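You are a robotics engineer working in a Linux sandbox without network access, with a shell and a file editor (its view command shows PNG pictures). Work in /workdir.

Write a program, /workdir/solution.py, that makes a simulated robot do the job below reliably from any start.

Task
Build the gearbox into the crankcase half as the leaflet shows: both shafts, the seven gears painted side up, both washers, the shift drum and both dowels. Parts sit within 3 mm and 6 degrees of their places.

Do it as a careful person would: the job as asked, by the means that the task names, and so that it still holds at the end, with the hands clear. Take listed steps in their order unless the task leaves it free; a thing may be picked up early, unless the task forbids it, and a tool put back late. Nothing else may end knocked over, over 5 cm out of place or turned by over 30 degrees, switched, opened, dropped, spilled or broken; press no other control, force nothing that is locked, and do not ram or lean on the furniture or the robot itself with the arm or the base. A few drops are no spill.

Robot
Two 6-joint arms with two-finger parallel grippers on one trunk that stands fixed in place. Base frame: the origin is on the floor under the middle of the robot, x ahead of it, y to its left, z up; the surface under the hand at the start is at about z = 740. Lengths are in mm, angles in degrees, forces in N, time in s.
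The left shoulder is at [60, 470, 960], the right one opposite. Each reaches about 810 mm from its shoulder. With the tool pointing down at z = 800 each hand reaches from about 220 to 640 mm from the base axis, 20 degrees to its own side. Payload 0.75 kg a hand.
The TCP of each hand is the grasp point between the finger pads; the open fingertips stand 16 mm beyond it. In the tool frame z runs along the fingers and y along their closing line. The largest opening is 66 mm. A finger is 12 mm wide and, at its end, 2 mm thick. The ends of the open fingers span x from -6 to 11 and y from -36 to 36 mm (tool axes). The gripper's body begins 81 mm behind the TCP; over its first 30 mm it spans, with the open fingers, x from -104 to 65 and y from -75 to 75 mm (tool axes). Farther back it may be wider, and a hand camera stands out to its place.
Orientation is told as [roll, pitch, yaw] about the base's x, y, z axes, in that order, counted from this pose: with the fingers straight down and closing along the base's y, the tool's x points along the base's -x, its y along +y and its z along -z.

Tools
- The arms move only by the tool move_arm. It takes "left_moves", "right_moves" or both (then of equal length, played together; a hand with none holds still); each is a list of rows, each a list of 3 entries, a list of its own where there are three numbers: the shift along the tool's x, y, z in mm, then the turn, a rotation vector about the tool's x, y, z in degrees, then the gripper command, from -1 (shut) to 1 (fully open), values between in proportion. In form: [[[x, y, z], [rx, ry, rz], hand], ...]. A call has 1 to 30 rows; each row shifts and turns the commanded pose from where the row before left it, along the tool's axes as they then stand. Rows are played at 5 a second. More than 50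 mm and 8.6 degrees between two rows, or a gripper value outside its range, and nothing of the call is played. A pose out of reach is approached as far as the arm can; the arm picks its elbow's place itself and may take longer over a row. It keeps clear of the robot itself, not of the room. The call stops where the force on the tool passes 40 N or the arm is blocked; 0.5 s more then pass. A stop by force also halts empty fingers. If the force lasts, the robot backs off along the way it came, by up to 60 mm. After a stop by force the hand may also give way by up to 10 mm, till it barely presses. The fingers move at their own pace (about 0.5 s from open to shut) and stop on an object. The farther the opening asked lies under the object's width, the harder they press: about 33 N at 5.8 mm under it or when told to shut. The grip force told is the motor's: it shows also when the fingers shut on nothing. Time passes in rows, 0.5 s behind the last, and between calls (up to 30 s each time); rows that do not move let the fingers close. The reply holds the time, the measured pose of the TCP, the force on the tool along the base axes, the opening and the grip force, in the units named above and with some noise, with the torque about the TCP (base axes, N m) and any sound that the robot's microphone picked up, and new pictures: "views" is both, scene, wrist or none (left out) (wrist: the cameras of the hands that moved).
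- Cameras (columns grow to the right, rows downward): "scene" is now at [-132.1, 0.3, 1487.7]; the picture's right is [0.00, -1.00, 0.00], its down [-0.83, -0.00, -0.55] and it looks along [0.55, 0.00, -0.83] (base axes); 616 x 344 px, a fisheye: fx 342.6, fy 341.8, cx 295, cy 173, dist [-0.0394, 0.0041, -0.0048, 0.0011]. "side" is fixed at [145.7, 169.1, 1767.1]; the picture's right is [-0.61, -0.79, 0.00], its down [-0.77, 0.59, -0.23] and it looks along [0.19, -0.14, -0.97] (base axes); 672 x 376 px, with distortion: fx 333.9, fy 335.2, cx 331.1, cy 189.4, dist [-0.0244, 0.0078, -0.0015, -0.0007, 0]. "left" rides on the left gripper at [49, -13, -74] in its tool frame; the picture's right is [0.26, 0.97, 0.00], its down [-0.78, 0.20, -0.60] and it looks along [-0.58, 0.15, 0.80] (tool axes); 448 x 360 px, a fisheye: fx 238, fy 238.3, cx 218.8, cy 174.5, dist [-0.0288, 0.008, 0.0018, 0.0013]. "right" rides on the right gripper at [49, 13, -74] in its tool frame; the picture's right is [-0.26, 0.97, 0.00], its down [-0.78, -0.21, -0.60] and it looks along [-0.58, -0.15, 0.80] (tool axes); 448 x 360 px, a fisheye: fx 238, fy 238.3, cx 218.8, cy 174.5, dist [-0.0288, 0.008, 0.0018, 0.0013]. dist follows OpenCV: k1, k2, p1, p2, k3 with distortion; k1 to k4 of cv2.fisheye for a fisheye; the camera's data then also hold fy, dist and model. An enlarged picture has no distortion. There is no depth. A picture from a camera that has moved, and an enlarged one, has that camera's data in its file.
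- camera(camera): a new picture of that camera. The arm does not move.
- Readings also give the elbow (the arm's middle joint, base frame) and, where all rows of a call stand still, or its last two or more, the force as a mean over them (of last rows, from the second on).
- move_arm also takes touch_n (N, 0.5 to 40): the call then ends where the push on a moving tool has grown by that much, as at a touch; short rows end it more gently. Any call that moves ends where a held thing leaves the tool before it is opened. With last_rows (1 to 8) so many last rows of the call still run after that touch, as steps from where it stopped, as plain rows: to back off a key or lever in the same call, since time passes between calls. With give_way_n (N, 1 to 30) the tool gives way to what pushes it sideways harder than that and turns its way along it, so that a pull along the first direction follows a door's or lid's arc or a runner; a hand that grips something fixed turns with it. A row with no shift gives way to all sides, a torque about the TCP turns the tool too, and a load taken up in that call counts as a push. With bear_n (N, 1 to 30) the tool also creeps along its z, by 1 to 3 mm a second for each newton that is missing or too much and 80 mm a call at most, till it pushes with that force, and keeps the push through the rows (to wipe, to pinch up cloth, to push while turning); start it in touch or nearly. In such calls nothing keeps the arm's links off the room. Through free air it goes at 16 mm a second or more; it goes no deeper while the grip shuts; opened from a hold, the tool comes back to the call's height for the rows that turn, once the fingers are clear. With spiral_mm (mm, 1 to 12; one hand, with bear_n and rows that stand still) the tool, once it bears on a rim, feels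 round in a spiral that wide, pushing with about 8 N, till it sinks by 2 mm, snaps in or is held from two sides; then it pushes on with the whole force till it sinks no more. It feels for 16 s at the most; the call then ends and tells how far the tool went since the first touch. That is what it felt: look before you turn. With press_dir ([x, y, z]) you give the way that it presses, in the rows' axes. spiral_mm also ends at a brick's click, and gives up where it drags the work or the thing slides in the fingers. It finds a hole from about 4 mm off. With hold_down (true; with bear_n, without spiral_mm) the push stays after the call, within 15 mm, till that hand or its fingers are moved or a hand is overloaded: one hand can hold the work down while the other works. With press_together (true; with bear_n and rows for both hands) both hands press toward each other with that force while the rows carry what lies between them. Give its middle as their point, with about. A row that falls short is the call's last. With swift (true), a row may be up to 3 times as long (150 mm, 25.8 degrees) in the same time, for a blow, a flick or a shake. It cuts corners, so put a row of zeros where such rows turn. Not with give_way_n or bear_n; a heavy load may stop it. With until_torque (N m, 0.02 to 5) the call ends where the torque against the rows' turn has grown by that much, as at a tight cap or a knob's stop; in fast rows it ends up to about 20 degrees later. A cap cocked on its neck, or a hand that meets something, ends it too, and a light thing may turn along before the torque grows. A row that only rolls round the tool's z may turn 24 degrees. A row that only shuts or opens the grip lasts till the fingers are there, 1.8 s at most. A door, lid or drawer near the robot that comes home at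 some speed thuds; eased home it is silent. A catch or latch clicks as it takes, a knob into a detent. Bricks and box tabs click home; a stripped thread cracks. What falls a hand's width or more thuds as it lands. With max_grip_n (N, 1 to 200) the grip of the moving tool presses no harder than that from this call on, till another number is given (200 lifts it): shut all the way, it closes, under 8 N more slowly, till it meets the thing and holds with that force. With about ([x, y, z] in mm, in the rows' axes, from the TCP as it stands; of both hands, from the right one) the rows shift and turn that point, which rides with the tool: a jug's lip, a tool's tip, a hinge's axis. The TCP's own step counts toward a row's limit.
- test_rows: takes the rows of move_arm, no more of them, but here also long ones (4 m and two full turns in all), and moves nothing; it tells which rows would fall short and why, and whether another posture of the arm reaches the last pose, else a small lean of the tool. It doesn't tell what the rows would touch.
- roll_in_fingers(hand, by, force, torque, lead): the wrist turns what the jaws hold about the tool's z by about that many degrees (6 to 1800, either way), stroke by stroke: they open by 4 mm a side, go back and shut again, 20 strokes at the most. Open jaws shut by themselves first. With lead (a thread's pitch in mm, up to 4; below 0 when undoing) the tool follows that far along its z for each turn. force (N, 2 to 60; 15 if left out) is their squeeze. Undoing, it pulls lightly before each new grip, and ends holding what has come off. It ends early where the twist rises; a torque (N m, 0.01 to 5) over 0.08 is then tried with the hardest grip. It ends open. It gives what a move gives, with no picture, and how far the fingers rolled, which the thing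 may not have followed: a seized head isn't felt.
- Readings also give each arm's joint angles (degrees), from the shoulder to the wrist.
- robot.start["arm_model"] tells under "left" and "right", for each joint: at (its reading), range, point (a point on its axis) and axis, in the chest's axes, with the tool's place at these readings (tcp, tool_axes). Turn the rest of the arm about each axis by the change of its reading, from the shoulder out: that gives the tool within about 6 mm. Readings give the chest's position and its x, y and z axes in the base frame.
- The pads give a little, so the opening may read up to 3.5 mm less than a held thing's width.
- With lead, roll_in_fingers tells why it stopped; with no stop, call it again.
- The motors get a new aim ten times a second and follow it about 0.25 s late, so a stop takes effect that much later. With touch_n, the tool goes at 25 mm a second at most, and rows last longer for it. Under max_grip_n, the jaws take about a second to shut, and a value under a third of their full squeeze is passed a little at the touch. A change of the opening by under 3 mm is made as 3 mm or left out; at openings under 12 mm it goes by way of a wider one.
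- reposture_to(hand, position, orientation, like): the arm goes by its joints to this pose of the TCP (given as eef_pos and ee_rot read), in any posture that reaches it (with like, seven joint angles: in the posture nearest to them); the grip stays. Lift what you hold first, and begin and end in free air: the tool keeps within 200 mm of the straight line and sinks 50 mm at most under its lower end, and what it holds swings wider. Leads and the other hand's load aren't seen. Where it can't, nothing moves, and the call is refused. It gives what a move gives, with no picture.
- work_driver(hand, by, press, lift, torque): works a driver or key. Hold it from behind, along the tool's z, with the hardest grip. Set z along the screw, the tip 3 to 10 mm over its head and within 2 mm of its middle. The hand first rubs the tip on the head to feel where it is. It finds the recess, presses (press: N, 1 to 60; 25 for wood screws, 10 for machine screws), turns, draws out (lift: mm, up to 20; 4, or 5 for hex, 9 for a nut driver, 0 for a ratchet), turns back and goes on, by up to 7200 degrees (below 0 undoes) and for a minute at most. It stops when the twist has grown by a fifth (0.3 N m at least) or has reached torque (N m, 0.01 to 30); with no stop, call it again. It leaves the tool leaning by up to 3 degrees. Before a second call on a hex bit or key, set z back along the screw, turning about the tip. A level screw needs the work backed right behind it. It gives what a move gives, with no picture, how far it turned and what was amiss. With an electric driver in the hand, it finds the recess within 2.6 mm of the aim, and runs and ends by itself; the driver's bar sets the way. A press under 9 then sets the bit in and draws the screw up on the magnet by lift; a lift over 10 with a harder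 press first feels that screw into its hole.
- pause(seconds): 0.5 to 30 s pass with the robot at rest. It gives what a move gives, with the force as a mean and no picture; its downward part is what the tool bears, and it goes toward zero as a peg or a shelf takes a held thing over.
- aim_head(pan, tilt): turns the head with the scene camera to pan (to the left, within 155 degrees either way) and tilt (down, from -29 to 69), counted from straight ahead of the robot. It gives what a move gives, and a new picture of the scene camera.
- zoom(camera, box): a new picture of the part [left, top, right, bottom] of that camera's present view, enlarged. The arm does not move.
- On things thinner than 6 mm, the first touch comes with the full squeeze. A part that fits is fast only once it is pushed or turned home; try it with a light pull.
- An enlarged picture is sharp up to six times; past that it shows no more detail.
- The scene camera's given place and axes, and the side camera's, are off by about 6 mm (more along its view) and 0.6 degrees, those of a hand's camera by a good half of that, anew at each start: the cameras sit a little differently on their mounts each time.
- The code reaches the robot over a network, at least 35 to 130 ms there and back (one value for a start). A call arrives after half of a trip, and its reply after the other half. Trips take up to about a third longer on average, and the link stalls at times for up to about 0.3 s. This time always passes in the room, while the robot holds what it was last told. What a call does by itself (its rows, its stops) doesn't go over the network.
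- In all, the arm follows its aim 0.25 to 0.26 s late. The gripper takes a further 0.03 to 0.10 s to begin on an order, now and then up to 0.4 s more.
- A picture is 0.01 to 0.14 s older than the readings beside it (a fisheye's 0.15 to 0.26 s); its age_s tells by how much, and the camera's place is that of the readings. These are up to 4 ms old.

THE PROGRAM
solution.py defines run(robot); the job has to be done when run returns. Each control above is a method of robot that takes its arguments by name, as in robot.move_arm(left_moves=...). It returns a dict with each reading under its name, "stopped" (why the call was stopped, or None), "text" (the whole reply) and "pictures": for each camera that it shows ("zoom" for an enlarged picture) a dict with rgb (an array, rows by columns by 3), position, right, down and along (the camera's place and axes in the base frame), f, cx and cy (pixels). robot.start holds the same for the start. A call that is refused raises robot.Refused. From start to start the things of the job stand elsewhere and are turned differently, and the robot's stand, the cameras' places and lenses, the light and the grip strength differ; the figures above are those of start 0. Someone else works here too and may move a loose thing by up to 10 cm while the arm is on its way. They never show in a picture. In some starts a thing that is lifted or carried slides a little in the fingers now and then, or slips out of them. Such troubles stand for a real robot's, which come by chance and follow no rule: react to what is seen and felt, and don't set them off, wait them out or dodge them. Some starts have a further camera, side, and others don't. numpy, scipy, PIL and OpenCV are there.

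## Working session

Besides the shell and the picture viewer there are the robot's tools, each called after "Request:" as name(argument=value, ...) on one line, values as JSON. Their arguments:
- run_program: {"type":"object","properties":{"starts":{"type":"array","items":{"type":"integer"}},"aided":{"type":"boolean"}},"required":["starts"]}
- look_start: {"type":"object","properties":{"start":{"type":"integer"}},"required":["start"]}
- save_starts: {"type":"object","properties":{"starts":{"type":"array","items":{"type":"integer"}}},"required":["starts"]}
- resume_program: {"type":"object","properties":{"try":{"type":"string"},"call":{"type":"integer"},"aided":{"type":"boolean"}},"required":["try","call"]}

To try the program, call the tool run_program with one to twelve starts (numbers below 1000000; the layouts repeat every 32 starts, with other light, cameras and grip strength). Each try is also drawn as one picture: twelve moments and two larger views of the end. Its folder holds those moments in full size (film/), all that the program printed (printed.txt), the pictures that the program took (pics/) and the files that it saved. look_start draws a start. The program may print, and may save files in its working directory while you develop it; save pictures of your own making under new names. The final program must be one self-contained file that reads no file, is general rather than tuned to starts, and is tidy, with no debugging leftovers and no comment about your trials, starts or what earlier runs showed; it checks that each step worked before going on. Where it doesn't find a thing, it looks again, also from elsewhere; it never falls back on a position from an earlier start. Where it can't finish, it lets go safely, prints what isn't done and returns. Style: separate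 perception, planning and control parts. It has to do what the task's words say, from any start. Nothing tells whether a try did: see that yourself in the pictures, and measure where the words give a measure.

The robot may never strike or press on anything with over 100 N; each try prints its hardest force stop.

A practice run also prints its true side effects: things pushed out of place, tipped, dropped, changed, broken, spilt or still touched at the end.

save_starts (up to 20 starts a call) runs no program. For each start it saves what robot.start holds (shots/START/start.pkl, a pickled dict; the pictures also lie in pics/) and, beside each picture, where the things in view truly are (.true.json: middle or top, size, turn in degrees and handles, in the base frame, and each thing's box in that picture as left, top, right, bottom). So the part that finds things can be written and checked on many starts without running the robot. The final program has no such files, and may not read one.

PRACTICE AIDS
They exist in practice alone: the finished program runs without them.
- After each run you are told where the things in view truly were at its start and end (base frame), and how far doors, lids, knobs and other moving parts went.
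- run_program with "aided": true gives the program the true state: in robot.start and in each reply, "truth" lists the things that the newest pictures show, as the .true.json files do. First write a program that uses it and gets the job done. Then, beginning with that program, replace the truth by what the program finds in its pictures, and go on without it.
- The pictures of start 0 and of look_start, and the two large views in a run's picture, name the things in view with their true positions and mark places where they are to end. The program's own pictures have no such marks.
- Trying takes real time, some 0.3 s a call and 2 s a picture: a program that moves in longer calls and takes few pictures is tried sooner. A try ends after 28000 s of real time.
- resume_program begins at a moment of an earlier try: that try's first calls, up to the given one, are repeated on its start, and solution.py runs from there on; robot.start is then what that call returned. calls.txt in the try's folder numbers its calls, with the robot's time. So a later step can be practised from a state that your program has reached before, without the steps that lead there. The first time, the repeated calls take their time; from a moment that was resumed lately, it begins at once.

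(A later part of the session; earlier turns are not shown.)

```bash
cd /workdir; cat src/50_control.py; cat dev/t.sh; cat dev/pics.py
```

```text
# ======================================================================================
# Control
# ======================================================================================

ALL_JOINTS, SHOULDER_ALONE = np.ones(6), np.eye(6)[1]


class Trouble(Exception):
    """A step did not work out. It uses up this many of a part's tries."""
    tries = 1


class Halted(Trouble):
    """The robot ended a move before its last row."""


class Lost(Trouble):
    """The part is not where it should be."""


class Misheld(Trouble):
    """The part cannot be fitted as it sits in the fingers."""


class Vanished(Trouble):
    """A search of the whole bench did not turn the part up."""
    tries = 4


class Arm:
    """One arm. It brings the true tool where it is wanted, though the joints are soft and stick.

    A joint rests at its command less a lead: its sag, its friction against the way it moves,
    and a bias, which is measured in free air."""
    SAG = np.array([0, 0.122, 0.063, 0.367, 0.278, 0])
    FRICTION = np.array([0.14, 0.42, 0.24, 0.12, 0.15, 0.16])
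    FRICTION_BY_LOAD = np.array([0, 0.05, 0, 0, 0, 0])

    def __init__(self, robot, hand):
        self.robot, self.hand = robot, hand
        self.take(robot.start)
        self.command, self.bias, self.side = self.q, np.zeros(6), np.zeros(6)
        self.opening = OPEN
        self.held_width, self.payload = None, 0.0
        self.balance = np.ones(3)
        self.stated_mount = self.reading.inverse() @ stated_pose(robot.start["pictures"][hand])
        self.model = ArmModel(hand, Pose(), self.stated_mount)

    def take(self, reply):
        R = Rotation.from_euler("xyz", reply[self.hand + "_ee_rot"], degrees=True).as_matrix()
        self.reading = Pose(reply[self.hand + "_eef_pos"], R @ FINGERS_DOWN)
        self.q = inverse(self.hand, self.reading)
        self.angles = list(reply[self.hand + "_joint angles"])
        self.width = reply[self.hand + "_width"]
        self.force = np.array(reply[self.hand + "_wrist_force"])

    @property
    def tool(self):
        return self.model.tool(self.q)

    def lead(self, q, side):
        load, levers = gravity_loads(self.hand, q)
        burden = self.payload * levers * 1000 * RAD / JOINT_STIFFNESS
        return self.bias - self.SAG * load - burden + side * (self.FRICTION + self.FRICTION_BY_LOAD * np.abs(load))

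    def anchor(self):
        """Makes the present pose the commanded one, for where the robot has chosen its own."""
        self.take(self.robot.pause(seconds=0.5))
        turn_angles = Rotation.from_matrix(self.reading.R @ FINGERS_DOWN).as_euler("xyz", degrees=True)
        self.command, self.side, self.bias = self.q, np.zeros(6), np.zeros(6)
        try:
            self.take(self.robot.reposture_to(hand=self.hand, position=self.reading.p.tolist(),
                                              orientation=turn_angles.tolist(), like=self.angles))
        except self.robot.Refused:
            pass

    def play_rows(self, steps, **options):
        grip = float(np.clip(2 * self.opening / OPEN - 1, -1, 1))
        rows = [[step.p.tolist(), turn_vector(step.R).tolist(), grip] for step in steps]
        reply = self.robot.move_arm(**{self.hand + "_moves": rows}, **options)
        self.take(reply)
        return reply

    def check_hold(self):
        if self.held_width is not None and self.width < min(self.held_width - 5, self.held_width / 2):
            self.held_width, self.payload = None, 0.0
            raise Lost("it left the fingers")

    def send(self, commands, **options):
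        """Commands these postures, one row each."""
        for first in range(0, len(commands), 30):
            batch = commands[first:first + 30]
            poses = [forward(self.hand, q)[0] for q in [self.command] + batch]
            reply = self.play_rows([a.inverse() @ b for a, b in zip(poses, poses[1:])], **options)
            self.command = batch[-1]
            if reply["stopped"] or "out of reach" in reply["text"]:
                self.anchor()
                self.check_hold()
                raise Halted(reply["stopped"] or "a pose was out of reach")
            self.check_hold()

    def rows_between(self, start, end, pace):
        """Postures from one to another that lie near enough together to be rows."""
        count = 1
        while True:
            postures = np.linspace(start, end, count + 1)
            poses = [forward(self.hand, q)[0] for q in postures]
            steps = np.array([a.change_to(b) for a, b in zip(poses, poses[1:])])
            excess = max(norm(steps[:, :3], axis=1).max() / pace, norm(steps[:, 3:], axis=1).max() / 8)
            if excess <= 1:
                return list(postures[1:])
            count = max(count + 1, int(count * excess))

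    def follow(self, postures, pace=40.0, still=0, push=None):
        """Goes through these postures. Without a push on the commands it is taken to be in free air."""
        commands, before = [self.command], self.q
        extra = np.zeros(6) if push is None else push
        if np.abs(postures[-1] - self.q).max() > 15:
            self.bias *= 0.3
        for q in postures:
            side = np.clip((q - before) / 0.04, -1, 1)
            if abs(side[1] - self.side[1]) > 0.7 and abs(side[1]) == 1:
                commands += self.rows_between(commands[-1], before + self.lead(before, side) + extra, 40)
            commands += self.rows_between(commands[-1], q + self.lead(q, side) + extra, pace)
            before, self.side = q, side
        self.send(commands[1:] + commands[-1:] * still)
        if push is None:
            self.bias += 0.55 * np.abs(self.side) * np.clip(before - self.q, -1, 1)

    def correction(self, aim, point, height_matters, leeway, trifle=0.0):
        """The joints' change that brings a point of the tool to where the aim has it.

        A turn within the leeway is left. The shoulder sticks most, so it is not raised by a
        trifle; the other joints make up for it."""
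        tool = self.tool
        miss = np.concatenate([aim.apply(point) - tool.apply(point), turn_vector(aim.R @ tool.R.T)])
        miss[3:] *= np.clip(1 - leeway / (norm(miss[3:]) + 1e-6), 0, 1)
        weights = np.array([10, 10, height_matters, 2.5, 2.5, 1.0])
        J = self.model.jacobian(self.q, tool.apply(point)) * weights[:, None]
        damping = np.full(6, 0.3)
        move = np.linalg.solve(J.T @ J + np.diag(damping), J.T @ (miss * weights))
        if -trifle < move[1] < trifle / 3:
            damping[1] = 1e6
            move = np.linalg.solve(J.T @ J + np.diag(damping), J.T @ (miss * weights))
        return move

    def miss(self, aim, point):
        return aim.apply(point) - self.tool.apply(point)

    def settle(self, aim, point, sideways, height, rounds=5, slant=UP):
        """Brings a point of the tool to where the aim has it, or near there on a slanting line, in free air."""
        for _ in range(rounds):
            left = self.miss(aim, point)[2]
            goal = aim.shifted(-slant * left) if abs(left) < height else aim
            if norm(self.miss(goal, point)) < sideways and angle_between(aim.axis, self.tool.axis) < 1.0:
                break
            self.follow([self.q + self.correction(goal, point, 1.5 / height, 0.4, 0.4)], pace=25)

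    def slide(self, aim, point, step, force, near=0.7, play=0.0, joints=ALL_JOINTS):
        """Takes a point of the tool up or down till it is near the aim, a step at a time.

        A sideways miss within the play is left, so that a hole or a shaft can guide the part.
        It gives up where it is stuck and pushes with this force. Returns the height that is left."""
        way, push, stuck = np.sign(self.miss(aim, point)[2]), 0.0, 0
        for _ in range(60):
            miss = self.miss(aim, point)
            left, pressure = way * miss[2], -way * (self.force[2] + self.payload)
            if left < near or (stuck > 1 and pressure > force) or pressure > force + 8 or stuck > 7:
                break
            rise = self.model.jacobian(self.q, self.tool.apply(point))[2] * joints
            yielding = (rise**2 / JOINT_STIFFNESS).sum()
            stride = min(left, step, yielding * (4 if pressure > force - 2 else 16))
            excused = miss * [1, 1, 0] * min(1, play / (norm(miss[:2]) + 1e-6))
            move = self.correction(aim.raised(-way * (left - stride)).shifted(-excused), point, 6, 1.2)
            if not joints.all():
                move = way * stride * rise / (rise @ rise)
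            self.follow([self.q + move], 8, push=way * push * rise / JOINT_STIFFNESS)
            lag = stride - (left - way * self.miss(aim, point)[2])
            stuck = stuck + 1 if lag > 0.6 * stride else 0
            push = max(-1.0, push + 0.6 * lag / yielding + 0.8 * (stuck > 1))
        return way * self.miss(aim, point)[2]

    def enter(self, mouth, point, tolerance):
        """Takes a point of the tool down through where the pose `mouth` has it. Tells whether it got through.

        Joints that move together stick and start unevenly. So the shoulder alone makes the last
        stretch, in one stride, on an arc that is laid through the mouth beforehand."""
        arc = self.model.jacobian(self.q, mouth.apply(point))[:3, 1]
        slant = arc / arc[2]
        self.slide(mouth.shifted(slant * 4), point, 3, 8, 1.5)
        self.settle(mouth.shifted(slant * 4), point, tolerance, 2.5, 8, slant)
        trace("over mouth", self.miss(mouth, point) - (slant - UP) * self.miss(mouth, point)[2])
        return self.slide(mouth.raised(-5), point, 10, 9, 2.2, joints=SHOULDER_ALONE) < 2.5

    def feel_in(self, width, force):
        """Lets the robot bear down and feel round for a hole."""
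        reply = self.play_rows([Pose()], bear_n=force, spiral_mm=width, press_dir=(-UP @ self.tool.R).tolist())
        trace("felt", self.tool.p, [line for line in reply["text"].split("\n") if not line.startswith(("left", "right", "chest", "head"))])
        self.anchor()
        trace("anchored", self.tool.p)
        self.check_hold()

    def ease(self):
        """Takes the push off."""
        self.follow([self.q], push=np.zeros(6))

    def go_straight(self, goal, pace=25.0):
        postures = straight(self.model, self.tool, goal, 12)
        if postures is None:
            raise Trouble("the way is out of reach")
        self.follow(postures, pace)

    def rise(self, height):
        self.go_straight(lifted(self.model, self.tool, self.tool.p[2] + height) or self.tool)

    def grip(self, opening, force=200):
        self.opening, self.held_width, self.payload = opening, None, 0.0
        self.send([self.command] * 2, max_grip_n=force)

    def picture(self, box=None):
        """A view from the hand's camera, placed by the arm's model."""
        if box is None:
            picture = self.robot.camera(camera=self.hand)["pictures"][self.hand]
        else:
            picture = self.robot.zoom(camera=self.hand, box=box)["pictures"]["zoom"]
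        self.reading = stated_pose(picture) @ self.stated_mount.inverse()
        self.q = inverse(self.hand, self.reading)
        return View(picture, self.model.camera(self.q), self.balance)


#!/bin/bash
# t.sh run start [lo hi]
awk -v lo=${3:-0} -v hi=${4:-99999} '$1+0>=lo && $1+0<=hi' /workdir/runs/$1_start$2/trace.txt | grep -v "  move" | grep -v " look " | cut -c1-${W:-190}
import sys; sys.path.insert(0,'/workdir/dev')
from off import *
ims=[];L=[]
for a in sys.argv[1:]:
    run,*calls=a.split(':'); log,_=load(run)
    for c in calls:
        im=picture(log,int(c))['rgb']; k=560/max(im.shape[:2]); ims.append(cv2.resize(im,None,fx=k,fy=k,interpolation=cv2.INTER_AREA)); L.append(run[-7:]+':'+c)
montage(ims,3,'pics.png',L)
```

```bash
cd /workdir; grep -n "TROUBLE" runs/026_start84/trace.txt | cut -c1-170; echo; grep -n "TROUBLE" runs/026_start86/trace.txt | cut -c1-170; echo; grep -n "TROUBLE" runs/026_start91/trace.txt | cut -c1-170
```

```text
225: 198 TROUBLE green gear it is not where it was seen
445: 401 TROUBLE holding it cannot be made out in the fingers
457: 415 TROUBLE main shaft's washer it cannot be made out in the fingers
481: 437 TROUBLE holding it cannot be made out in the fingers
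493: 451 TROUBLE main shaft's washer it cannot be made out in the fingers
536: 491 TROUBLE main shaft's washer it is not in its seat
615: 578 TROUBLE main shaft's washer it is nowhere to be seen
677: 649 TROUBLE main shaft's washer it is nowhere to be seen

405: 381 TROUBLE holding it left the fingers
407: 384 TROUBLE white gear it left the fingers
467: 459 TROUBLE white gear it is nowhere to be seen
525: 528 TROUBLE white gear it is nowhere to be seen

420: 378 TROUBLE main shaft's washer the fingers did not close on it
491: 443 TROUBLE holding it left the fingers
493: 446 TROUBLE countershaft's washer it left the fingers
506: 455 TROUBLE countershaft's washer there is no way to take it
532: 475 TROUBLE countershaft's washer there is no way to take it
598: 543 TROUBLE countershaft's washer there is no way to take it
663: 613 TROUBLE countershaft's washer there is no way to take it
730: 677 TROUBLE countershaft's washer it is nowhere to be seen
```

```bash
cd /workdir; W=200 dev/t.sh 026 84 375 500
```

```text
 375 plan main shaft's washer left 0.2 2.4 lean 0 7 1 0.0 
 381 measure main shaft's washer 86 86 57 86 0.9 [-117.94  -23.01  739.85] [-0. -0.  1.] moved [ 1.06  1.99 -0.15]
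 390 at part -0.5 [-0.3   0.76  0.65] [-2.2  1.2  2.1]
 391 gripped 26.3 [-0.3   0.66  0.65] [ 2.3 -5.5  0. ]
 395 held main shaft's washer 22 85 shift [-1.5   0.39  0.18] turn [-0.08 -2.67 -0.  ] w 26.3
 398 held main shaft's washer 22 83 shift [-1.45  0.39 -0.06] turn [-0.02 -1.01 -0.  ] w 26.3
 401 held main shaft's washer 20 83 shift [-1.5   0.43  0.55] turn [-0.06 -1.37 -0.  ] w 26.3
 401 TROUBLE holding it cannot be made out in the fingers
 404 replanned 1.0 [0. 0. 0. 0. 0. 0.]
 415 TROUBLE main shaft's washer it cannot be made out in the fingers
 415 plan main shaft's washer left 0.0 2.4 lean 0 7 1 0.0 
 418 measure main shaft's washer 88 88 65 87 0.9 [-97.77 245.89 740.06] [ 0. -0.  1.] moved [-0.77  0.89  0.06]
 426 at part -0.8 [-0.2  -0.37  0.92] [-2.4  0.3  1.6]
 427 gripped 26.3 [-0.52 -0.79  0.82] [-0.1 -0.7  0.3]
 431 held main shaft's washer 20 85 shift [-0.52  0.37 -1.1 ] turn [-0.   -2.95  0.  ] w 26.3
 434 held main shaft's washer 21 84 shift [-0.91  0.47 -0.13] turn [-0.1  -0.85  0.  ] w 26.3
 437 held main shaft's washer 19 83 shift [-0.49  0.44 -0.72] turn [ 0.02 -0.87 -0.  ] w 26.3
 437 TROUBLE holding it cannot be made out in the fingers
 440 replanned 1.0 [0. 0. 0. 0. 0. 0.]
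 451 TROUBLE main shaft's washer it cannot be made out in the fingers
 451 plan main shaft's washer left 0.0 2.4 lean 0 7 1 0.0 
 454 measure main shaft's washer 86 86 65 86 0.9 [-97.13 246.54 740.02] [ 0. -0.  1.] moved [-0.13  1.54  0.02]
 462 at part -0.7 [ 0.01 -0.49  0.8 ] [ 0.  -0.1  3.3]
 463 gripped 26.3 [-0.09 -0.59  0.7 ] [0.7 1.7 0.3]
 467 held main shaft's washer 22 84 shift [-0.59  0.45 -1.34] turn [ 0.03 -8.37  0.  ] w 26.3
 470 held main shaft's washer 24 83 shift [-0.53  0.48 -0.08] turn [ 0.06 -1.07  0.  ] w 26.3
 470 replanned 2.4 [ 0.82  0.32  3.23 -1.28 -0.53  0.  ]
 476 over mouth [-0.46  0.08 -5.25]
 479 entered 0 [-0.75  0.44  4.17] [ 5.7 -5.2  7.1]
 483 down 18.9 [  0.81   2.96 -18.89] [  9.5 -12.2  19.3]
 489 seated main shaft's washer 12 47 0.0 [-0.11 -0.15  0.12] [0. 0. 1.]
 491 TROUBLE main shaft's washer it is not in its seat
 494 inspected main shaft's washer [  0.    0.  846.1] 0.13 [  0.2   -1.06 848.15] [ 0.01 -0.    1.  ]
 494 comb [-43.     0.   785.28] 493 225
 497 comb [ 24.62 -62.92 785.89] 205 130
 500 comb [ 32.87 -11.75 781.18] 100 63
```

```bash
cd /workdir; awk '$1+0>=362 && $1+0<=386' runs/026_start86/trace.txt | cut -c1-220; tail -30 runs/026_start86/printed.txt; ls runs/026_start86
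```

```text
 362     move 1 [ -0.3  -38.4  870.74] miss [ 0.53 -0.38 -1.71] F [-2.1 -2.1  1.7] lead [-0.06 -0.7   0.23 -0.08 -0.73 -0.1 ] w 34.6
 363     move 1 [ -0.06 -38.09 860.43] miss [-0.31 -0.38 -1.67] F [1.9 1.8 3.6] lead [-0.08 -0.66  0.33  0.1  -0.59 -0.24] w 34.6
 364     move 1 [  0.48 -37.77 849.14] miss [-0.64 -0.53 -0.31] F [-3.5 -1.9  3.3] lead [-0.1  -0.89  0.71  0.04 -0.72 -0.08] w 34.6
 364 down 0.3 [-0.55 -1.13 -0.33] [-3.5 -1.9  3.3]
 366     move 5 [  0.95 -36.84 902.25] miss [-0.59 -1.01  2.  ] F [-13.2 -12.   -3.3] lead [-0.   -1.35  0.55 -0.09 -0.46 -0.04] w 41.6
 368 look right 298 317 [-0.1  -0.18 -0.19  0.04 -0.02 -0.03]
 369 seated blue gear 58 63 0.47 [ 0.    0.22 -0.22] [-0.  0.  1.]
 369 plan white gear right 0.5 1.6 lean 20 20 8 0.0 
 370     move 11 [-197.12  -62.4   808.03] miss [ 1.03 -0.53 -1.75] F [2.2 3.1 3.7] lead [-0.23 -0.06  0.01  0.21 -0.31 -0.17] w 65.8
 371 look right 20 24 [ 4.27  3.46  4.21  0.02  2.35 -0.05]
 372 measure white gear 67 80 73 102 0.68 [-195.76  -61.26  741.06] [ 0. -0.  1.] moved [0.4  0.24 1.01]
 373     move 1 [-197.37  -63.73  789.19] miss [ 1.44  0.54 -0.65] F [1.2 1.2 4.3] lead [-0.08  0.11 -0.32  0.36 -0.01 -0.15] w 40.8
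 374     move 1 [-195.38  -63.51  787.91] miss [-0.41  0.86  1.26] F [-7.  -5.7  2.1] lead [-0.13 -0.25 -0.52  0.08 -0.02 -0.03] w 40.8
 375     move 1 [-196.47  -62.28  769.41] miss [ 0.55 -0.8  -0.6 ] F [-2.4 -3.8  3.4] lead [-0.06 -0.1  -0.49  0.41 -0.31 -0.26] w 40.8
 376     move 1 [-197.06  -63.18  764.76] miss [1.29 0.64 0.65] F [-5.6 -4.5  4.7] lead [-0.36 -0.15 -0.6   0.6  -0.42 -0.53] w 40.8
 377     move 1 [-196.06  -63.72  760.03] miss [0.32 1.24 0.72] F [-4.8 -4.1  3.7] lead [-0.14 -0.16 -0.79 -0.02 -0.14  0.18] w 40.8
 377 at part -0.4 [0.35 1.25 0.42] [-4.8 -4.1  3.7]
 378 gripped 26.3 [-1.24 -0.27 -0.02] [-1.9 -2.2  2.8]
 379 STOPPED stopped in row 10 (right hand): the held thing left the tool; the commanded pose is now the measured one
 381     move 12 [-175.15  -45.78  832.91] miss [175.15  44.37  92.57] F [0.  0.  2.4] lead [ 0.05 -0.29  0.04  0.03 -0.03 -0.02] w 0.0
 381 TROUBLE holding it left the fingers
 383     move 3 [-176.04  -46.24  861.42] miss [ 0.36 -0.1  -0.12] F [-0.5 -1.8 -5.7] lead [ 0.01 -2.1  -0.55 -0.13 -0.    0.11] w 8.1
 384 TROUBLE white gear it left the fingers
 384 comb [-133.    -50.    759.18] 348 225
 385     move 1 [-123.64  -75.2   960.45] miss [-0.86  2.47 -0.36] F [-8.9 -7.9 -2.5] lead [ 0.23 -0.06 -1.01 -0.33  0.3   0.4 ] w 66.0
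 386 look right 344 355 [ 0.1   0.15 -0.05  0.    0.04  0.03]
white gear: it left the fingers
white gear: it is nowhere to be seen
white gear: it is nowhere to be seen
Not fitted: white gear, orange gear, purple gear, main shaft's washer, countershaft's washer, shift drum, left dowel, right dowel
calls 530 real 1615 cpu 466 MB 516
calls.txt
film
film.png
log.pkl
pics
printed.txt
solution.py
trace.txt
```

```bash
cd /workdir; python3 dev/pics.py 026_start84:394:395:431:470:489:494 026_start86:371:372:386
```

```text
(no output)
```

View /workdir/view/pics.png

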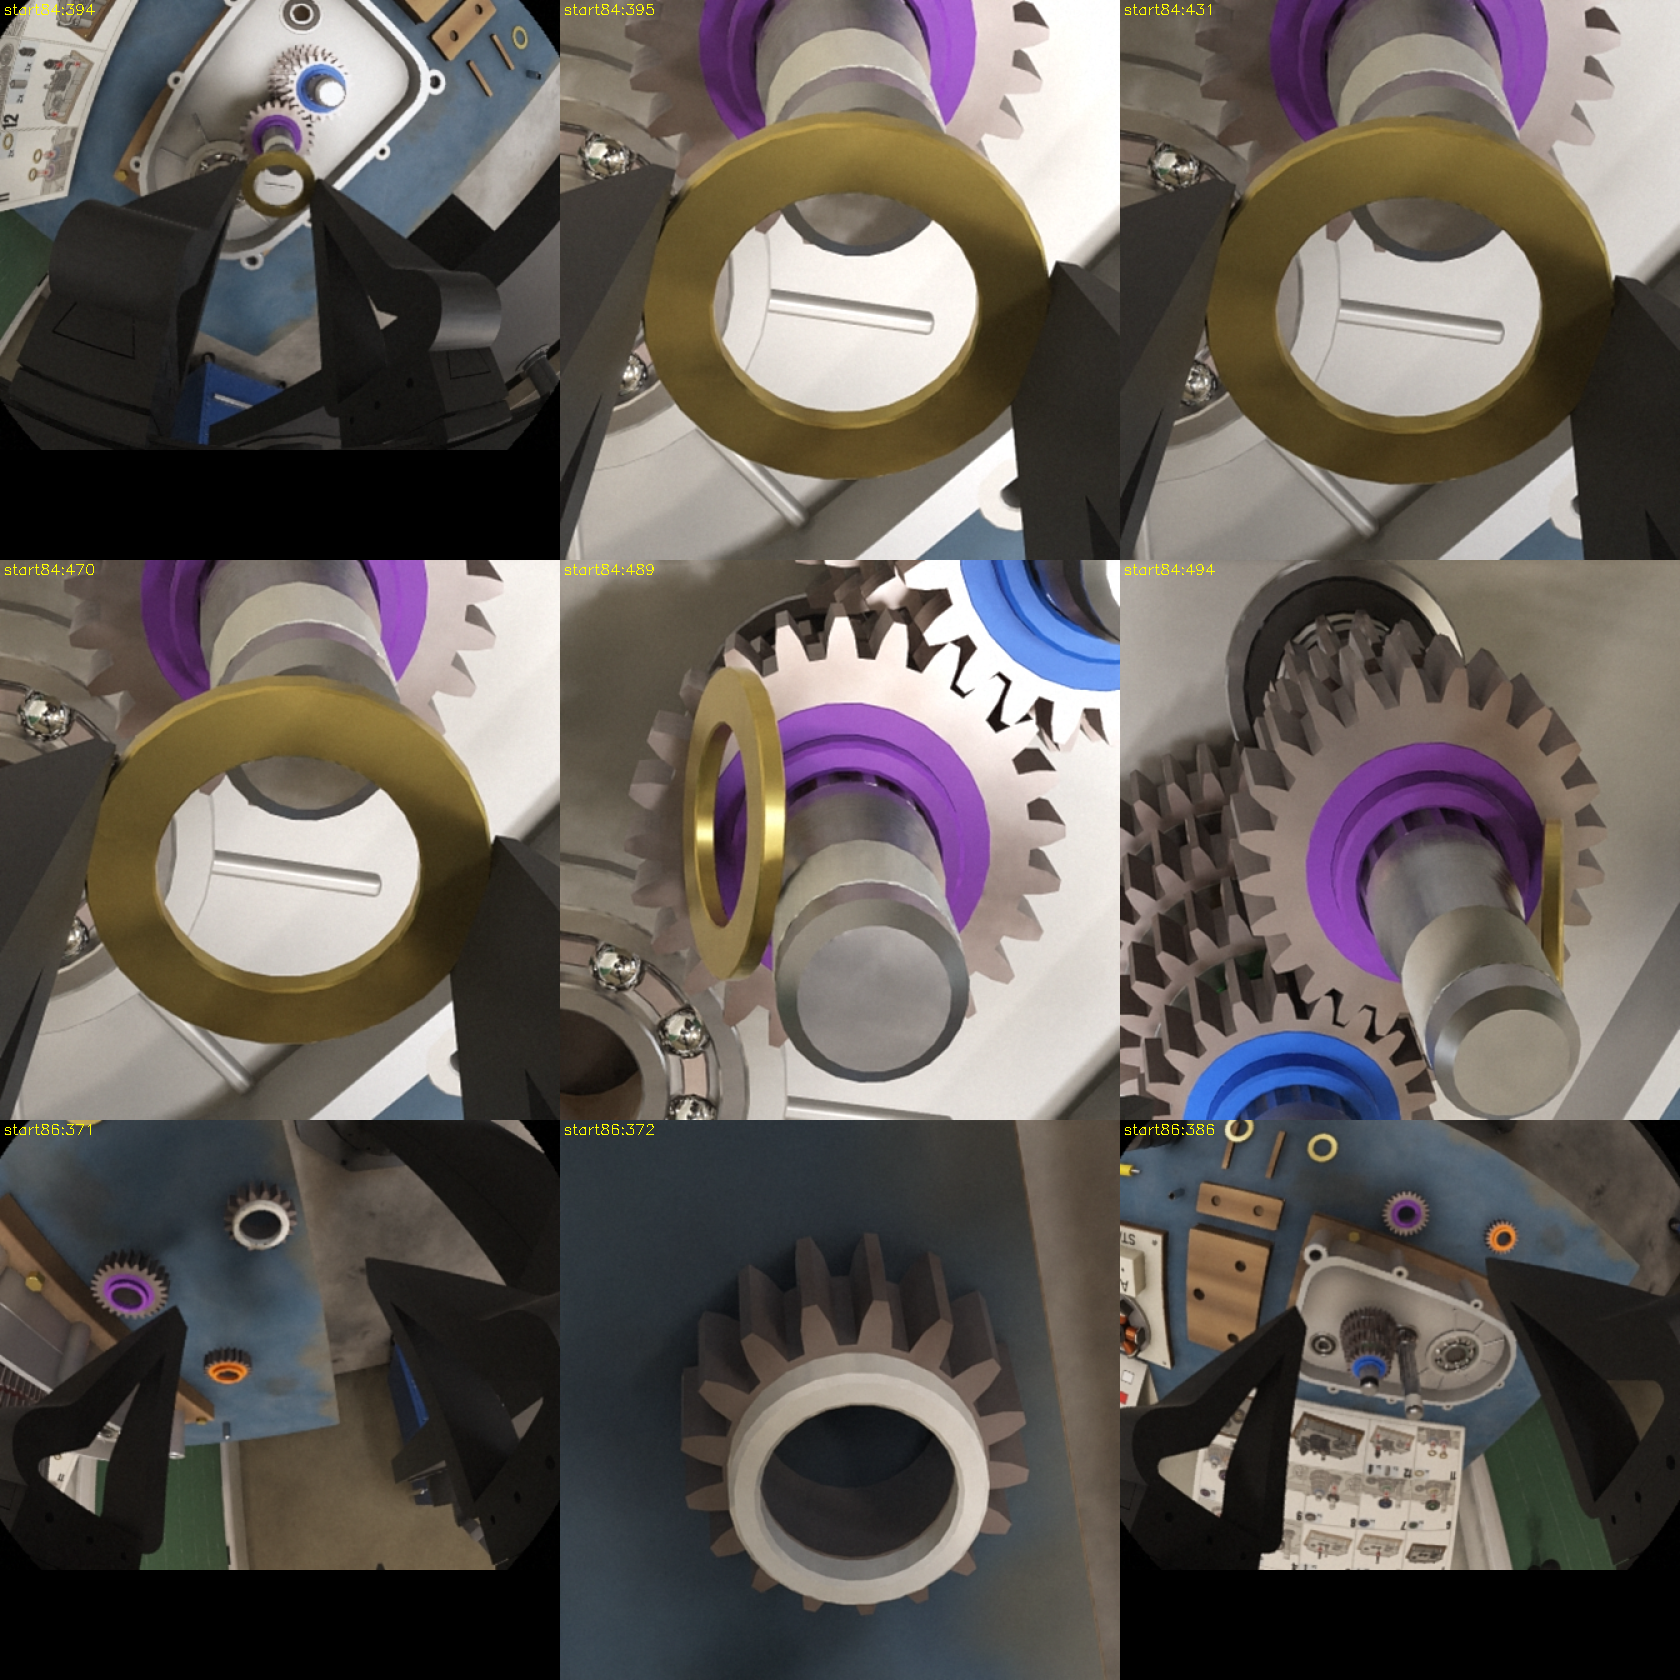

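```bash
cd /workdir; cat src/30_perception.py src/32_partfit.py
```

```text
# ======================================================================================
# Perception
# ======================================================================================

def sample(image, pixels):
    """The image's values at these (column, row) places, interpolated."""
    flat = pixels.reshape(-1, 2).astype(np.float32)
    padded = np.vstack([flat, np.zeros((1024 - len(flat) % 1024, 2), np.float32)]).reshape(-1, 1024, 2)
    values = cv2.remap(image, padded, None, cv2.INTER_LINEAR, borderMode=cv2.BORDER_CONSTANT)
    return values.reshape((-1,) + image.shape[2:])[:len(flat)].reshape(pixels.shape[:-1] + image.shape[2:])


def stated_pose(picture):
    """The camera's pose in the base frame, as the robot states it."""
    u, _, vt = np.linalg.svd(np.column_stack([picture["right"], picture["down"], picture["along"]]))
    return Pose(picture["position"], u @ vt)


def edge_strength(slope, contrast):
    """How much of a change of colour goes the expected way."""
    signed = np.maximum(*((slope * contrast[..., k, :]).sum(-1) for k in (0, 1)))
    return np.where(contrast.any((-2, -1)), signed, norm(slope, axis=-1))


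def shade_gain(rgb):
    """For each pixel, the factor that makes edges in the dark count as much as those in the light."""
    coarse = cv2.resize(rgb.mean(2), (48, 48), interpolation=cv2.INTER_AREA)
    brightest = cv2.GaussianBlur(cv2.dilate(coarse, np.ones((5, 5))), (0, 0), 1)
    return cv2.resize(np.clip(170 / (brightest + 1), 1, 2.2), rgb.shape[1::-1])


class View:
    """A picture, plain (fisheye) or enlarged (no distortion), and the pose it was taken from."""

    def __init__(self, picture, pose, balance=1.0, blockers=()):
        self.rgb = (picture["rgb"] * balance).astype(np.float32)
        self.hsv = cv2.cvtColor(cv2.GaussianBlur(self.rgb, (0, 0), 0.6), cv2.COLOR_RGB2HSV)
        self.rgb *= 170 / max(np.percentile(self.rgb[::4, ::4].mean(2), 97), 90)
        self.gain = shade_gain(self.rgb)
        self.pose = pose
        self.blockers = list(blockers)
        self.focal = np.array([picture["f"], picture.get("fy", picture["f"])])
        self.centre = np.array([picture["cx"], picture["cy"]])
        self.fisheye = picture["dist"] if picture.get("model") == "fisheye" else None
        self.size = np.array(self.rgb.shape[1::-1])
        self.slopes, self.tints = {}, {}

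    def forget(self):
        """Drops the pictures that were worked out from this one; they take much memory."""
        self.slopes, self.tints = {}, {}

    def stretch(self, angle):
        return np.polyval([*self.fisheye[::-1], 1], angle * angle)

    def pixels(self, local):
        """Where points in the camera's own frame appear."""
        if self.fisheye is None:
            return local[..., :2] / np.maximum(local[..., 2:], 1e-3) * self.focal + self.centre
        off_axis = np.hypot(local[..., 0], local[..., 1]) + 1e-9
        angle = np.arctan2(off_axis, local[..., 2])
        return local[..., :2] * (angle * self.stretch(angle) / off_axis)[..., None] * self.focal + self.centre

    def project(self, points):
        return self.pixels(self.pose.local(points))

    def rays(self, pixels):
        flat = (np.asarray(pixels, float) - self.centre) / self.focal
        if self.fisheye is None:
            return unit(np.concatenate([flat, np.ones_like(flat[..., :1])], -1)) @ self.pose.R.T
        angle = bent = norm(flat, axis=-1, keepdims=True)
        for _ in range(8):
            angle = bent / self.stretch(angle)
        return np.concatenate([unit(flat) * np.sin(angle), np.cos(angle)], -1) @ self.pose.R.T

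    def on_level(self, pixels, z):
        rays = self.rays(pixels)
        return self.pose.p + rays * ((z - self.pose.p[2]) / rays[..., 2])[..., None]

    def framed(self, points, border=4):
        local = self.pose.local(points)
        pixels = self.pixels(local)
        inside = ((pixels > border) & (pixels < self.size - 1 - border)).all(-1)
        return inside & (local[..., 2] > 0.55 * norm(local, axis=-1))

    def sees(self, points):
        seen = self.framed(points)
        for blocker in self.blockers:
            seen[seen] = ~blocker.hides(points[seen], self.pose.p)
        return seen

    def scale(self, point):
        """Pixels a millimetre at this point."""
        return self.focal[0] / norm(point - self.pose.p)

    def normals(self, edges):
        """Where the edge points appear, and the direction across each edge in the picture."""
        pixels = self.project(edges.points)
        tangent = self.project(edges.points + edges.tangents * 0.1) - pixels
        across = self.project(edges.points + edges.across * 0.1) - pixels
        normal = unit(tangent[:, ::-1] * [-1, 1])
        return pixels, normal * np.where((normal * across).sum(1) < 0, -1, 1)[:, None]

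    def edge_offsets(self, pixels, normal, contrast, reach):
        """How far along its normal each edge lies from where it is expected, and whether it shows."""
        steps = np.arange(-reach - 1.5, reach + 1.6, 0.5)
        line = pixels[:, None] + normal[:, None] * steps[:, None]
        sideways = (normal[:, ::-1] * [-1, 1])[:, None]
        colours = sum(sample(self.rgb, line + sideways * k) for k in (-1, 0, 1)) / 3
        slope = gaussian_filter1d(colours, 1.3, axis=1, order=1) * 2 / math.sqrt(3)
        strength = edge_strength(slope, contrast[:, None]) * sample(self.gain, pixels)[:, None]
        inner = strength[:, 1:-1]
        peaks = (inner > strength[:, :-2]) & (inner >= strength[:, 2:])
        merit = np.where(peaks, np.minimum(inner, 20) * np.exp(-0.7 * (steps[1:-1] / reach) ** 2), 0)
        best, rows = merit.argmax(1) + 1, np.arange(len(pixels))
        before, top, after = (strength[rows, best + k] for k in (-1, 0, 1))
        offsets = steps[best] + 0.25 * (before - after) / np.minimum(before - 2 * top + after, -1e-6)
        return offsets, (merit.max(1) > 0) & (top > 3.5) & (np.abs(offsets) <= reach)

    def tint(self, colours):
        """A picture that is 1 where one of these colours shows, else 0."""
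        if colours not in self.tints:
            self.tints[colours] = np.any([colour.shows(self.hsv) for colour in colours], 0).astype(np.float32)
        return self.tints[colours]

    def agreement(self, pixels, normal, contrast, blur):
        """From 0 to 1, how well the picture shows edges with these normals at these places."""
        if blur not in self.slopes:
            smooth = cv2.GaussianBlur(self.rgb, (0, 0), blur)
            self.slopes[blur] = [cv2.Sobel(smooth, cv2.CV_32F, dx, 1 - dx) * self.gain[..., None] for dx in (1, 0)]
        right, down = (sample(slope, pixels) for slope in self.slopes[blur])
        x, y = normal.T.astype(np.float32)[..., None]
        across, along = right * x + down * y, down * x - right * y
        strength = np.maximum(edge_strength(across, unit(contrast).astype(np.float32)), 0)
        askew = norm(along, axis=-1) * np.sqrt(strength / (norm(across, axis=-1) + 1e-3))
        return (strength / (np.hypot(strength, askew) + 45 / blur)) ** 2


@dataclass
class Fit:
    """A pose that was fitted to pictures, and how many of the expected edge points agree."""
    pose: Pose
    information: np.ndarray
    matched: int
    expected: int

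    @property
    def share(self):
        return self.matched / (self.expected + 8)

    @property
    def evidence(self):
        return self.matched - 0.3 * (self.expected - self.matched)


def stiffness(*spreads):
    return np.diag(1 / np.square(np.array(spreads, float)))


def align(views, outline, guess, prior, reaches):
    """Moves a thing from the guessed pose till its edges meet those in the pictures.

    outline(view, pose) gives the thing's edges that the view can see. prior is the information
    matrix of the guess, and reaches are the search widths of the rounds, in pixels."""
    pose, information, matched, expected = guess, np.zeros((6, 6)), 0, 0
    for reach in reaches:
        rows, misses, expected = [np.zeros((0, 6))], [np.zeros(0)], 0
        for view in views:
            edges = outline(view, pose)
            if len(edges) < 3:
                continue
            coarseness = np.clip(view.scale(pose.p if norm(pose.p - view.pose.p) > 1 else CASE_MIDDLE) / 2.5, 1, 2)
            pixels, normal = view.normals(edges)
            offsets, found = view.edge_offsets(pixels, normal, edges.contrast, reach * coarseness)
            gain = np.column_stack([((view.project(edges.points + step) - pixels) * normal).sum(1) / 0.05
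                                    for step in np.eye(3) * 0.05])
            rows.append(np.hstack([gain, np.cross(edges.points - pose.p, gain) * RAD])[found] / coarseness)
            misses.append(offsets[found] / coarseness)
            expected += len(edges)
        rows, misses = np.vstack(rows), np.concatenate(misses)
        change, pull = np.zeros(6), prior @ pose.change_to(guess)
        for width in (0.8, 0.6, 0.4, 0.4, 0.4):
            weights = 2.5 / (1 + ((misses - rows @ change) / (reach * width)) ** 2) ** 2
            information = rows.T @ (rows * weights[:, None])
            change = np.linalg.solve(information + prior, rows.T @ (weights * misses) + pull)
        pose = pose.nudged(change)
        matched = int((np.abs(misses - rows @ change) < 0.8).sum())
    return Fit(pose, information, matched, expected)


def distinct_best(scores, places, spacing, count):
    """Indices of the best scores whose places lie at least `spacing` apart."""
    chosen, scores = [], np.array(scores, float)
    while len(chosen) < count and np.isfinite(scores.max(initial=-np.inf)):
        chosen.append(scores.argmax())
        scores[norm(places - places[chosen[-1]], axis=1) < spacing] = -np.inf
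    return chosen


def locate_camera(views, prior, reaches=(5, 3, 2, 2)):
    """The true pose of the camera that took these views, from the crankcase's edges in them."""
    camera = views[0].pose
    edges = Edges.join([CASE_EDGES])
    seen = {id(view): edges[view.sees(edges.points)].placed(Pose(-camera.p)) for view in views}
    fit = align(views, lambda view, pose: seen[id(view)].placed(pose), Pose(camera.p), prior, reaches)
    fit.pose = Pose(camera.p) @ fit.pose.inverse() @ camera
    return fit


def box_round(view, points, least):
    """A square of the picture, within its frame, that holds these points."""
    pixels = view.project(points)
    low, high = pixels.min(0), pixels.max(0)
    half = min(max((high - low).max() / 2 + 6, least), view.size.min() / 2 - 1)
    middle = np.clip((low + high) / 2, half, view.size - 1 - half)
    return [int(v) for v in (*(middle - half), *(middle + half))]


def white_balance(view):
    """The gains of red, green and blue that give the crankcase's floor its usual grey."""
    floor = grid([-45, -30, 30, 45], [-60, -40, -20, 0], [CASE_FLOOR_Z])
    floor = floor[view.sees(floor)]
    if len(floor) < 4:
        return np.ones(3)
    colours = sample(cv2.blur(view.rgb, (3, 3)), view.project(floor)) + 1
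    return np.array([1.05, 1, 0.95]) / np.median(colours / colours[:, 1:2], 0)


def search_camera(view, prior):
    """Like locate_camera, for a camera that may be turned by several degrees."""
    camera = view.pose
    edges = CASE_EDGES[view.sees(CASE_EDGES.points)][::2]
    if len(edges) < 20:
        return Fit(camera, np.zeros((6, 6)), 0, 0)
    turns = grid(np.arange(-8, 8.1, 0.8), np.arange(-8, 8.1, 0.8), np.arange(-8, 8.1, 2))
    matrices = Rotation.from_rotvec(turns, degrees=True).as_matrix()
    pixels = view.pixels(camera.local(edges.points) @ matrices)
    scores = view.agreement(pixels, view.normals(edges)[1], edges.contrast, 1.5).sum(1)
    fits = []
    for k in distinct_best(scores, turns[:, :2], 1.5, 4):
        view.pose = Pose(camera.p, camera.R @ matrices[k])
        for reaches in ((8, 6, 4), (4, 3, 2, 2)):
            fit = locate_camera([view], prior, reaches)
            view.pose = fit.pose
        fits.append(fit)
    view.pose = camera
    return max(fits, key=lambda fit: fit.matched)


def find_case(view):
    """The bench frame in the base frame, from a view whose pose is given in the base frame."""
    step, camera = 2.5, view.pose
    xs, ys = np.arange(150, 900, step), np.arange(-600, 600, step)
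    pixels = view.project(grid(xs, ys, [RIM_Z])).reshape(len(xs), len(ys), 2)
    plan = cv2.GaussianBlur(sample(view.rgb.mean(2), pixels), (0, 0), 1.2)
    slopes = np.stack([cv2.Sobel(plan, cv2.CV_32F, k, 1 - k) for k in (0, 1)])
    slopes /= norm(slopes, axis=0) + 40
    rim = CASE_EDGES[CASE_EDGES.points[:, 2] > RIM_Z - 1]
    scores, places = [], []
    for yaw in range(0, 360, 4):
        edges = rim.placed(Pose(R=about_z(yaw)))
        kernels = np.zeros((2, 121, 121), np.float32)
        i, j = np.round(edges.points[:, :2] / step).astype(int).T + 60
        kernels[:, i, j] = (edges.across[:, :2] * np.sign(edges.contrast[:, 0, :1])).T
        score = sum(cv2.filter2D(s, -1, k, borderType=cv2.BORDER_CONSTANT) for s, k in zip(slopes, kernels))
        i, j = np.unravel_index(score.argmax(), score.shape)
        scores.append(score[i, j])
        places.append((xs[i], ys[j], yaw))
    fits = []
    for k in distinct_best(scores, np.array(places), 6, 6):
        guess = Pose((*places[k][:2], 0), about_z(places[k][2]))
        fits.append(align([view], lambda v, pose: CASE_EDGES.placed(pose), guess,
                          stiffness(30, 30, 0.01, 0.001, 0.001, 5), (4, 3, 2, 1.5, 1.5)))
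    return max(fits, key=lambda fit: fit.matched)


class ArmModel:
    """Where an arm's tool and camera truly are for given joint readings.

    It learns 17 numbers from pictures of the crankcase: the joints' offsets, the place and lean
    of the arm's foot, and the camera's seat on the gripper."""
    PRIOR = stiffness(*[2.5] * 6, 15, 15, 4, 0.3, 0.3, 4, 4, 4, 0.4, 0.4, 0.4)
    SCATTER = np.array([0.35, 0.35, 0.35, 0.08, 0.08, 0.08])

    def __init__(self, hand, base, mount):
        self.hand, self.stated_mount = hand, mount
        self.stated_foot = base @ Pose(shoulder(hand))
        self.sightings = []
        self.fingers = Pose()
        self.covariance = np.linalg.inv(self.PRIOR)
        self.adopt(np.zeros(17))

    def adopt(self, numbers):
        self.numbers, self.offsets = numbers, numbers[:6]
        self.foot = self.stated_foot.nudged(np.append(numbers[6:11], 0))
        self.base = self.foot @ Pose(-shoulder(self.hand))
        self.mount = self.stated_mount.nudged(numbers[11:])

    def gripper(self, q):
        return self.base @ forward(self.hand, q + self.offsets)[0]

    def tool(self, q):
        return self.gripper(q) @ self.fingers

    def camera(self, q):
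        return self.gripper(q) @ self.mount

    def joints(self, tool):
        return inverse(self.hand, self.base.inverse() @ tool @ self.fingers.inverse()) - self.offsets

    def jacobian(self, q, point):
        """How a point that rides with the tool moves and turns for a degree of each joint."""
        _, axes, pivots = forward(self.hand, q + self.offsets)
        axes = axes @ self.base.R.T
        return np.hstack([np.cross(axes, point - self.base.apply(pivots)) * RAD, axes]).T

    def sensitivity(self, q):
        tool = self.gripper(q)
        eye = tool.apply(self.mount.p)
        level = np.eye(3)[:2]
        lean = np.hstack([np.cross(level, eye - self.foot.p) * RAD, level]).T
        return np.hstack([self.jacobian(q, eye), np.eye(6)[:, :3], lean, np.kron(np.eye(2), tool.R)])

    def doubt(self, q):
        """Covariance of the camera's predicted pose."""
        H = self.sensitivity(q)
        return H @ self.covariance @ H.T + np.diag(self.SCATTER**2) * 4

    def learn(self, q, fit):
        """Takes in a sighting. Those from postures near the newest one count most."""
        self.sightings.append((q, fit))
        weights = []
        for q_then, seen in self.sightings:
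            scatter = np.diag((self.SCATTER * min(1, 0.2 + np.abs(q_then - q).max() / 12)) ** 2)
            weights.append(np.linalg.solve(np.eye(6) + seen.information @ scatter, seen.information))
        for _ in range(3 if len(self.sightings) < 12 else 1):
            normal, pull = self.PRIOR.copy(), -self.PRIOR @ self.numbers
            for (q_then, seen), weight in zip(self.sightings, weights):
                H, miss = self.sensitivity(q_then), self.camera(q_then).change_to(seen.pose)
                if len(self.sightings) >= 12 and q_then is not q:
                    weight = weight / (1 + miss @ weight @ miss / 60)
                normal += H.T @ weight @ H
                pull += H.T @ weight @ miss
            self.covariance = np.linalg.inv(normal)
            self.adopt(self.numbers + self.covariance @ pull)


def visible_edges(shape, view, pose):
    edges = shape.edges(pose.local(view.pose.p), view.scale(pose.p)).placed(pose)
    return edges[view.sees(edges.points)]


def part_prior(pose, pivot, axes, shifts, tilts):
    """Information about a part's pose: spreads along and about these axes, round a pivot."""
    lever = pivot - pose.p
    carry = np.eye(6)
    carry[:3, 3:] = np.cross(np.eye(3), lever).T * RAD
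    own = np.kron(np.eye(2), axes.T) @ carry
    spin = np.concatenate([np.zeros(3), pose.axis])
    return own.T @ stiffness(*shifts, *tilts) @ own + np.outer(spin, spin) * 4


def fit_part(views, shape, guess, prior, reaches=(4, 3, 2, 1.5, 1.5)):
    return align(views, lambda view, pose: visible_edges(shape, view, pose), guess, prior, reaches)


def likely_poses(view, shape, poses, spacing, count):
    """Those of these poses, which must differ little as seen from the camera, that look best."""
    places, turns = np.array([pose.p for pose in poses]), np.array([pose.R for pose in poses])
    centre = poses[norm(places - places.mean(0), axis=1).argmin()]
    edges = shape.edges(centre.local(view.pose.p), view.scale(centre.p))
    normal = view.normals(edges.placed(centre))[1]
    points = edges.points @ turns.transpose(0, 2, 1) + places[:, None]
    blur = float(np.clip(round(view.scale(centre.p) * spacing * 0.7), 1, 9))
    seen = view.sees(centre.apply(edges.points))
    scores = (view.agreement(view.project(points), normal, edges.contrast, blur) * seen).sum(1)
    ends = np.hstack([places, places + turns[:, :, 2] * shape.length])
    return [poses[k] for k in distinct_best(scores, ends, 3 * spacing, count)]


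def lies(shape, pose):
    """Whether the part is on its side."""
    return abs(pose.axis[2]) < (0.3 if shape.slender else 0.1)


def measure_resting(views, shape, guess, span):
    """The pose of a part that rests within `span` of the guess, at about its height and tilt."""
    level, on_mat = abs(guess.axis[2]) > 0.999, guess.apply(shape.hull)[:, 2].min() < MAT_Z + 2
    tilt = 0.3 if level and on_mat else 1.5 if level or shape.length > 50 else 4
    lift = 0.5 if level and on_mat else 1.0 if level or on_mat else 2.5
    if lies(shape, guess):
        tilt, lift = (0.1, 0.05) if on_mat else (0.5, 0.2)
    spacing = max(0.7, span / 16)
    shifts = np.arange(-round(span / spacing), round(span / spacing) + 1) * spacing
    poses = [guess.shifted(shift) for shift in grid(shifts, shifts, [0])]
    fits = []
    for pose in likely_poses(views[0], shape, poses, spacing, 3):
        prior = part_prior(pose, pose.apply(shape.middle), np.eye(3), (5, 5, lift), (tilt, tilt, 5))
        fits.append(fit_part(views, shape, pose, prior))
    return max(fits, key=lambda fit: fit.share)


def measure_seated(views, shape, seat):
    """The pose of a part in or on this seat. It may have stuck on its way down."""
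    fits = []
    poses = [seat.pose.raised(height) for height in np.arange(-2, seat.depth + 3)]
    for pose in [seat.pose] + likely_poses(views[0], shape, poses, 1.0, 2):
        prior = part_prior(pose, pose.p, np.eye(3), (0.7, 0.7, 2), (1, 1, 5))
        fits.append(fit_part(views, shape, pose, prior))
    return max(fits, key=lambda fit: fit.share + 0.1 * (fit is fits[0]))


def slid_poses(view, shape, tool, guess, slack, swings=(0,)):
    """The likely poses of a held part that may have slid by the slack and turned by one of the swings."""
    steps, grip = np.linspace(-1, 1, 11), Pose(tool.apply(PINCH), tool.R)
    lever = max(shape.length / 2, shape.radius)
    changes = grid(steps * slack, [0], steps * slack, steps[::2] * min(slack / lever / RAD, 6))
    held, likely = grip.inverse() @ guess, [guess]
    for swung in swings:
        poses = [grip @ Pose(change[:3], about_y(swung + change[3])) @ held for change in changes]
        likely += likely_poses(view, shape, poses, slack / 5, 3 if swung == 0 else 1)
    return likely


def measure_held(view, shape, tool, guess, starts):
    """The pose of a part between the fingers, fitted from these starts. The nearer the guess, the likelier."""
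    def worth(fit):
        moved = norm(fit.pose.apply(shape.hull) - guess.apply(shape.hull), axis=1).max()
        return fit.evidence - min(8, (moved / 2) ** 2) - angle_between(fit.pose.axis, guess.axis) / 4

    priors = [part_prior(pose, tool.apply(PINCH), tool.R, (2, 0.8, 2), (0.5, 3, 0.5)) for pose in starts]
    return max((fit_part([view], shape, pose, prior) for pose, prior in zip(starts, priors)), key=worth)
```

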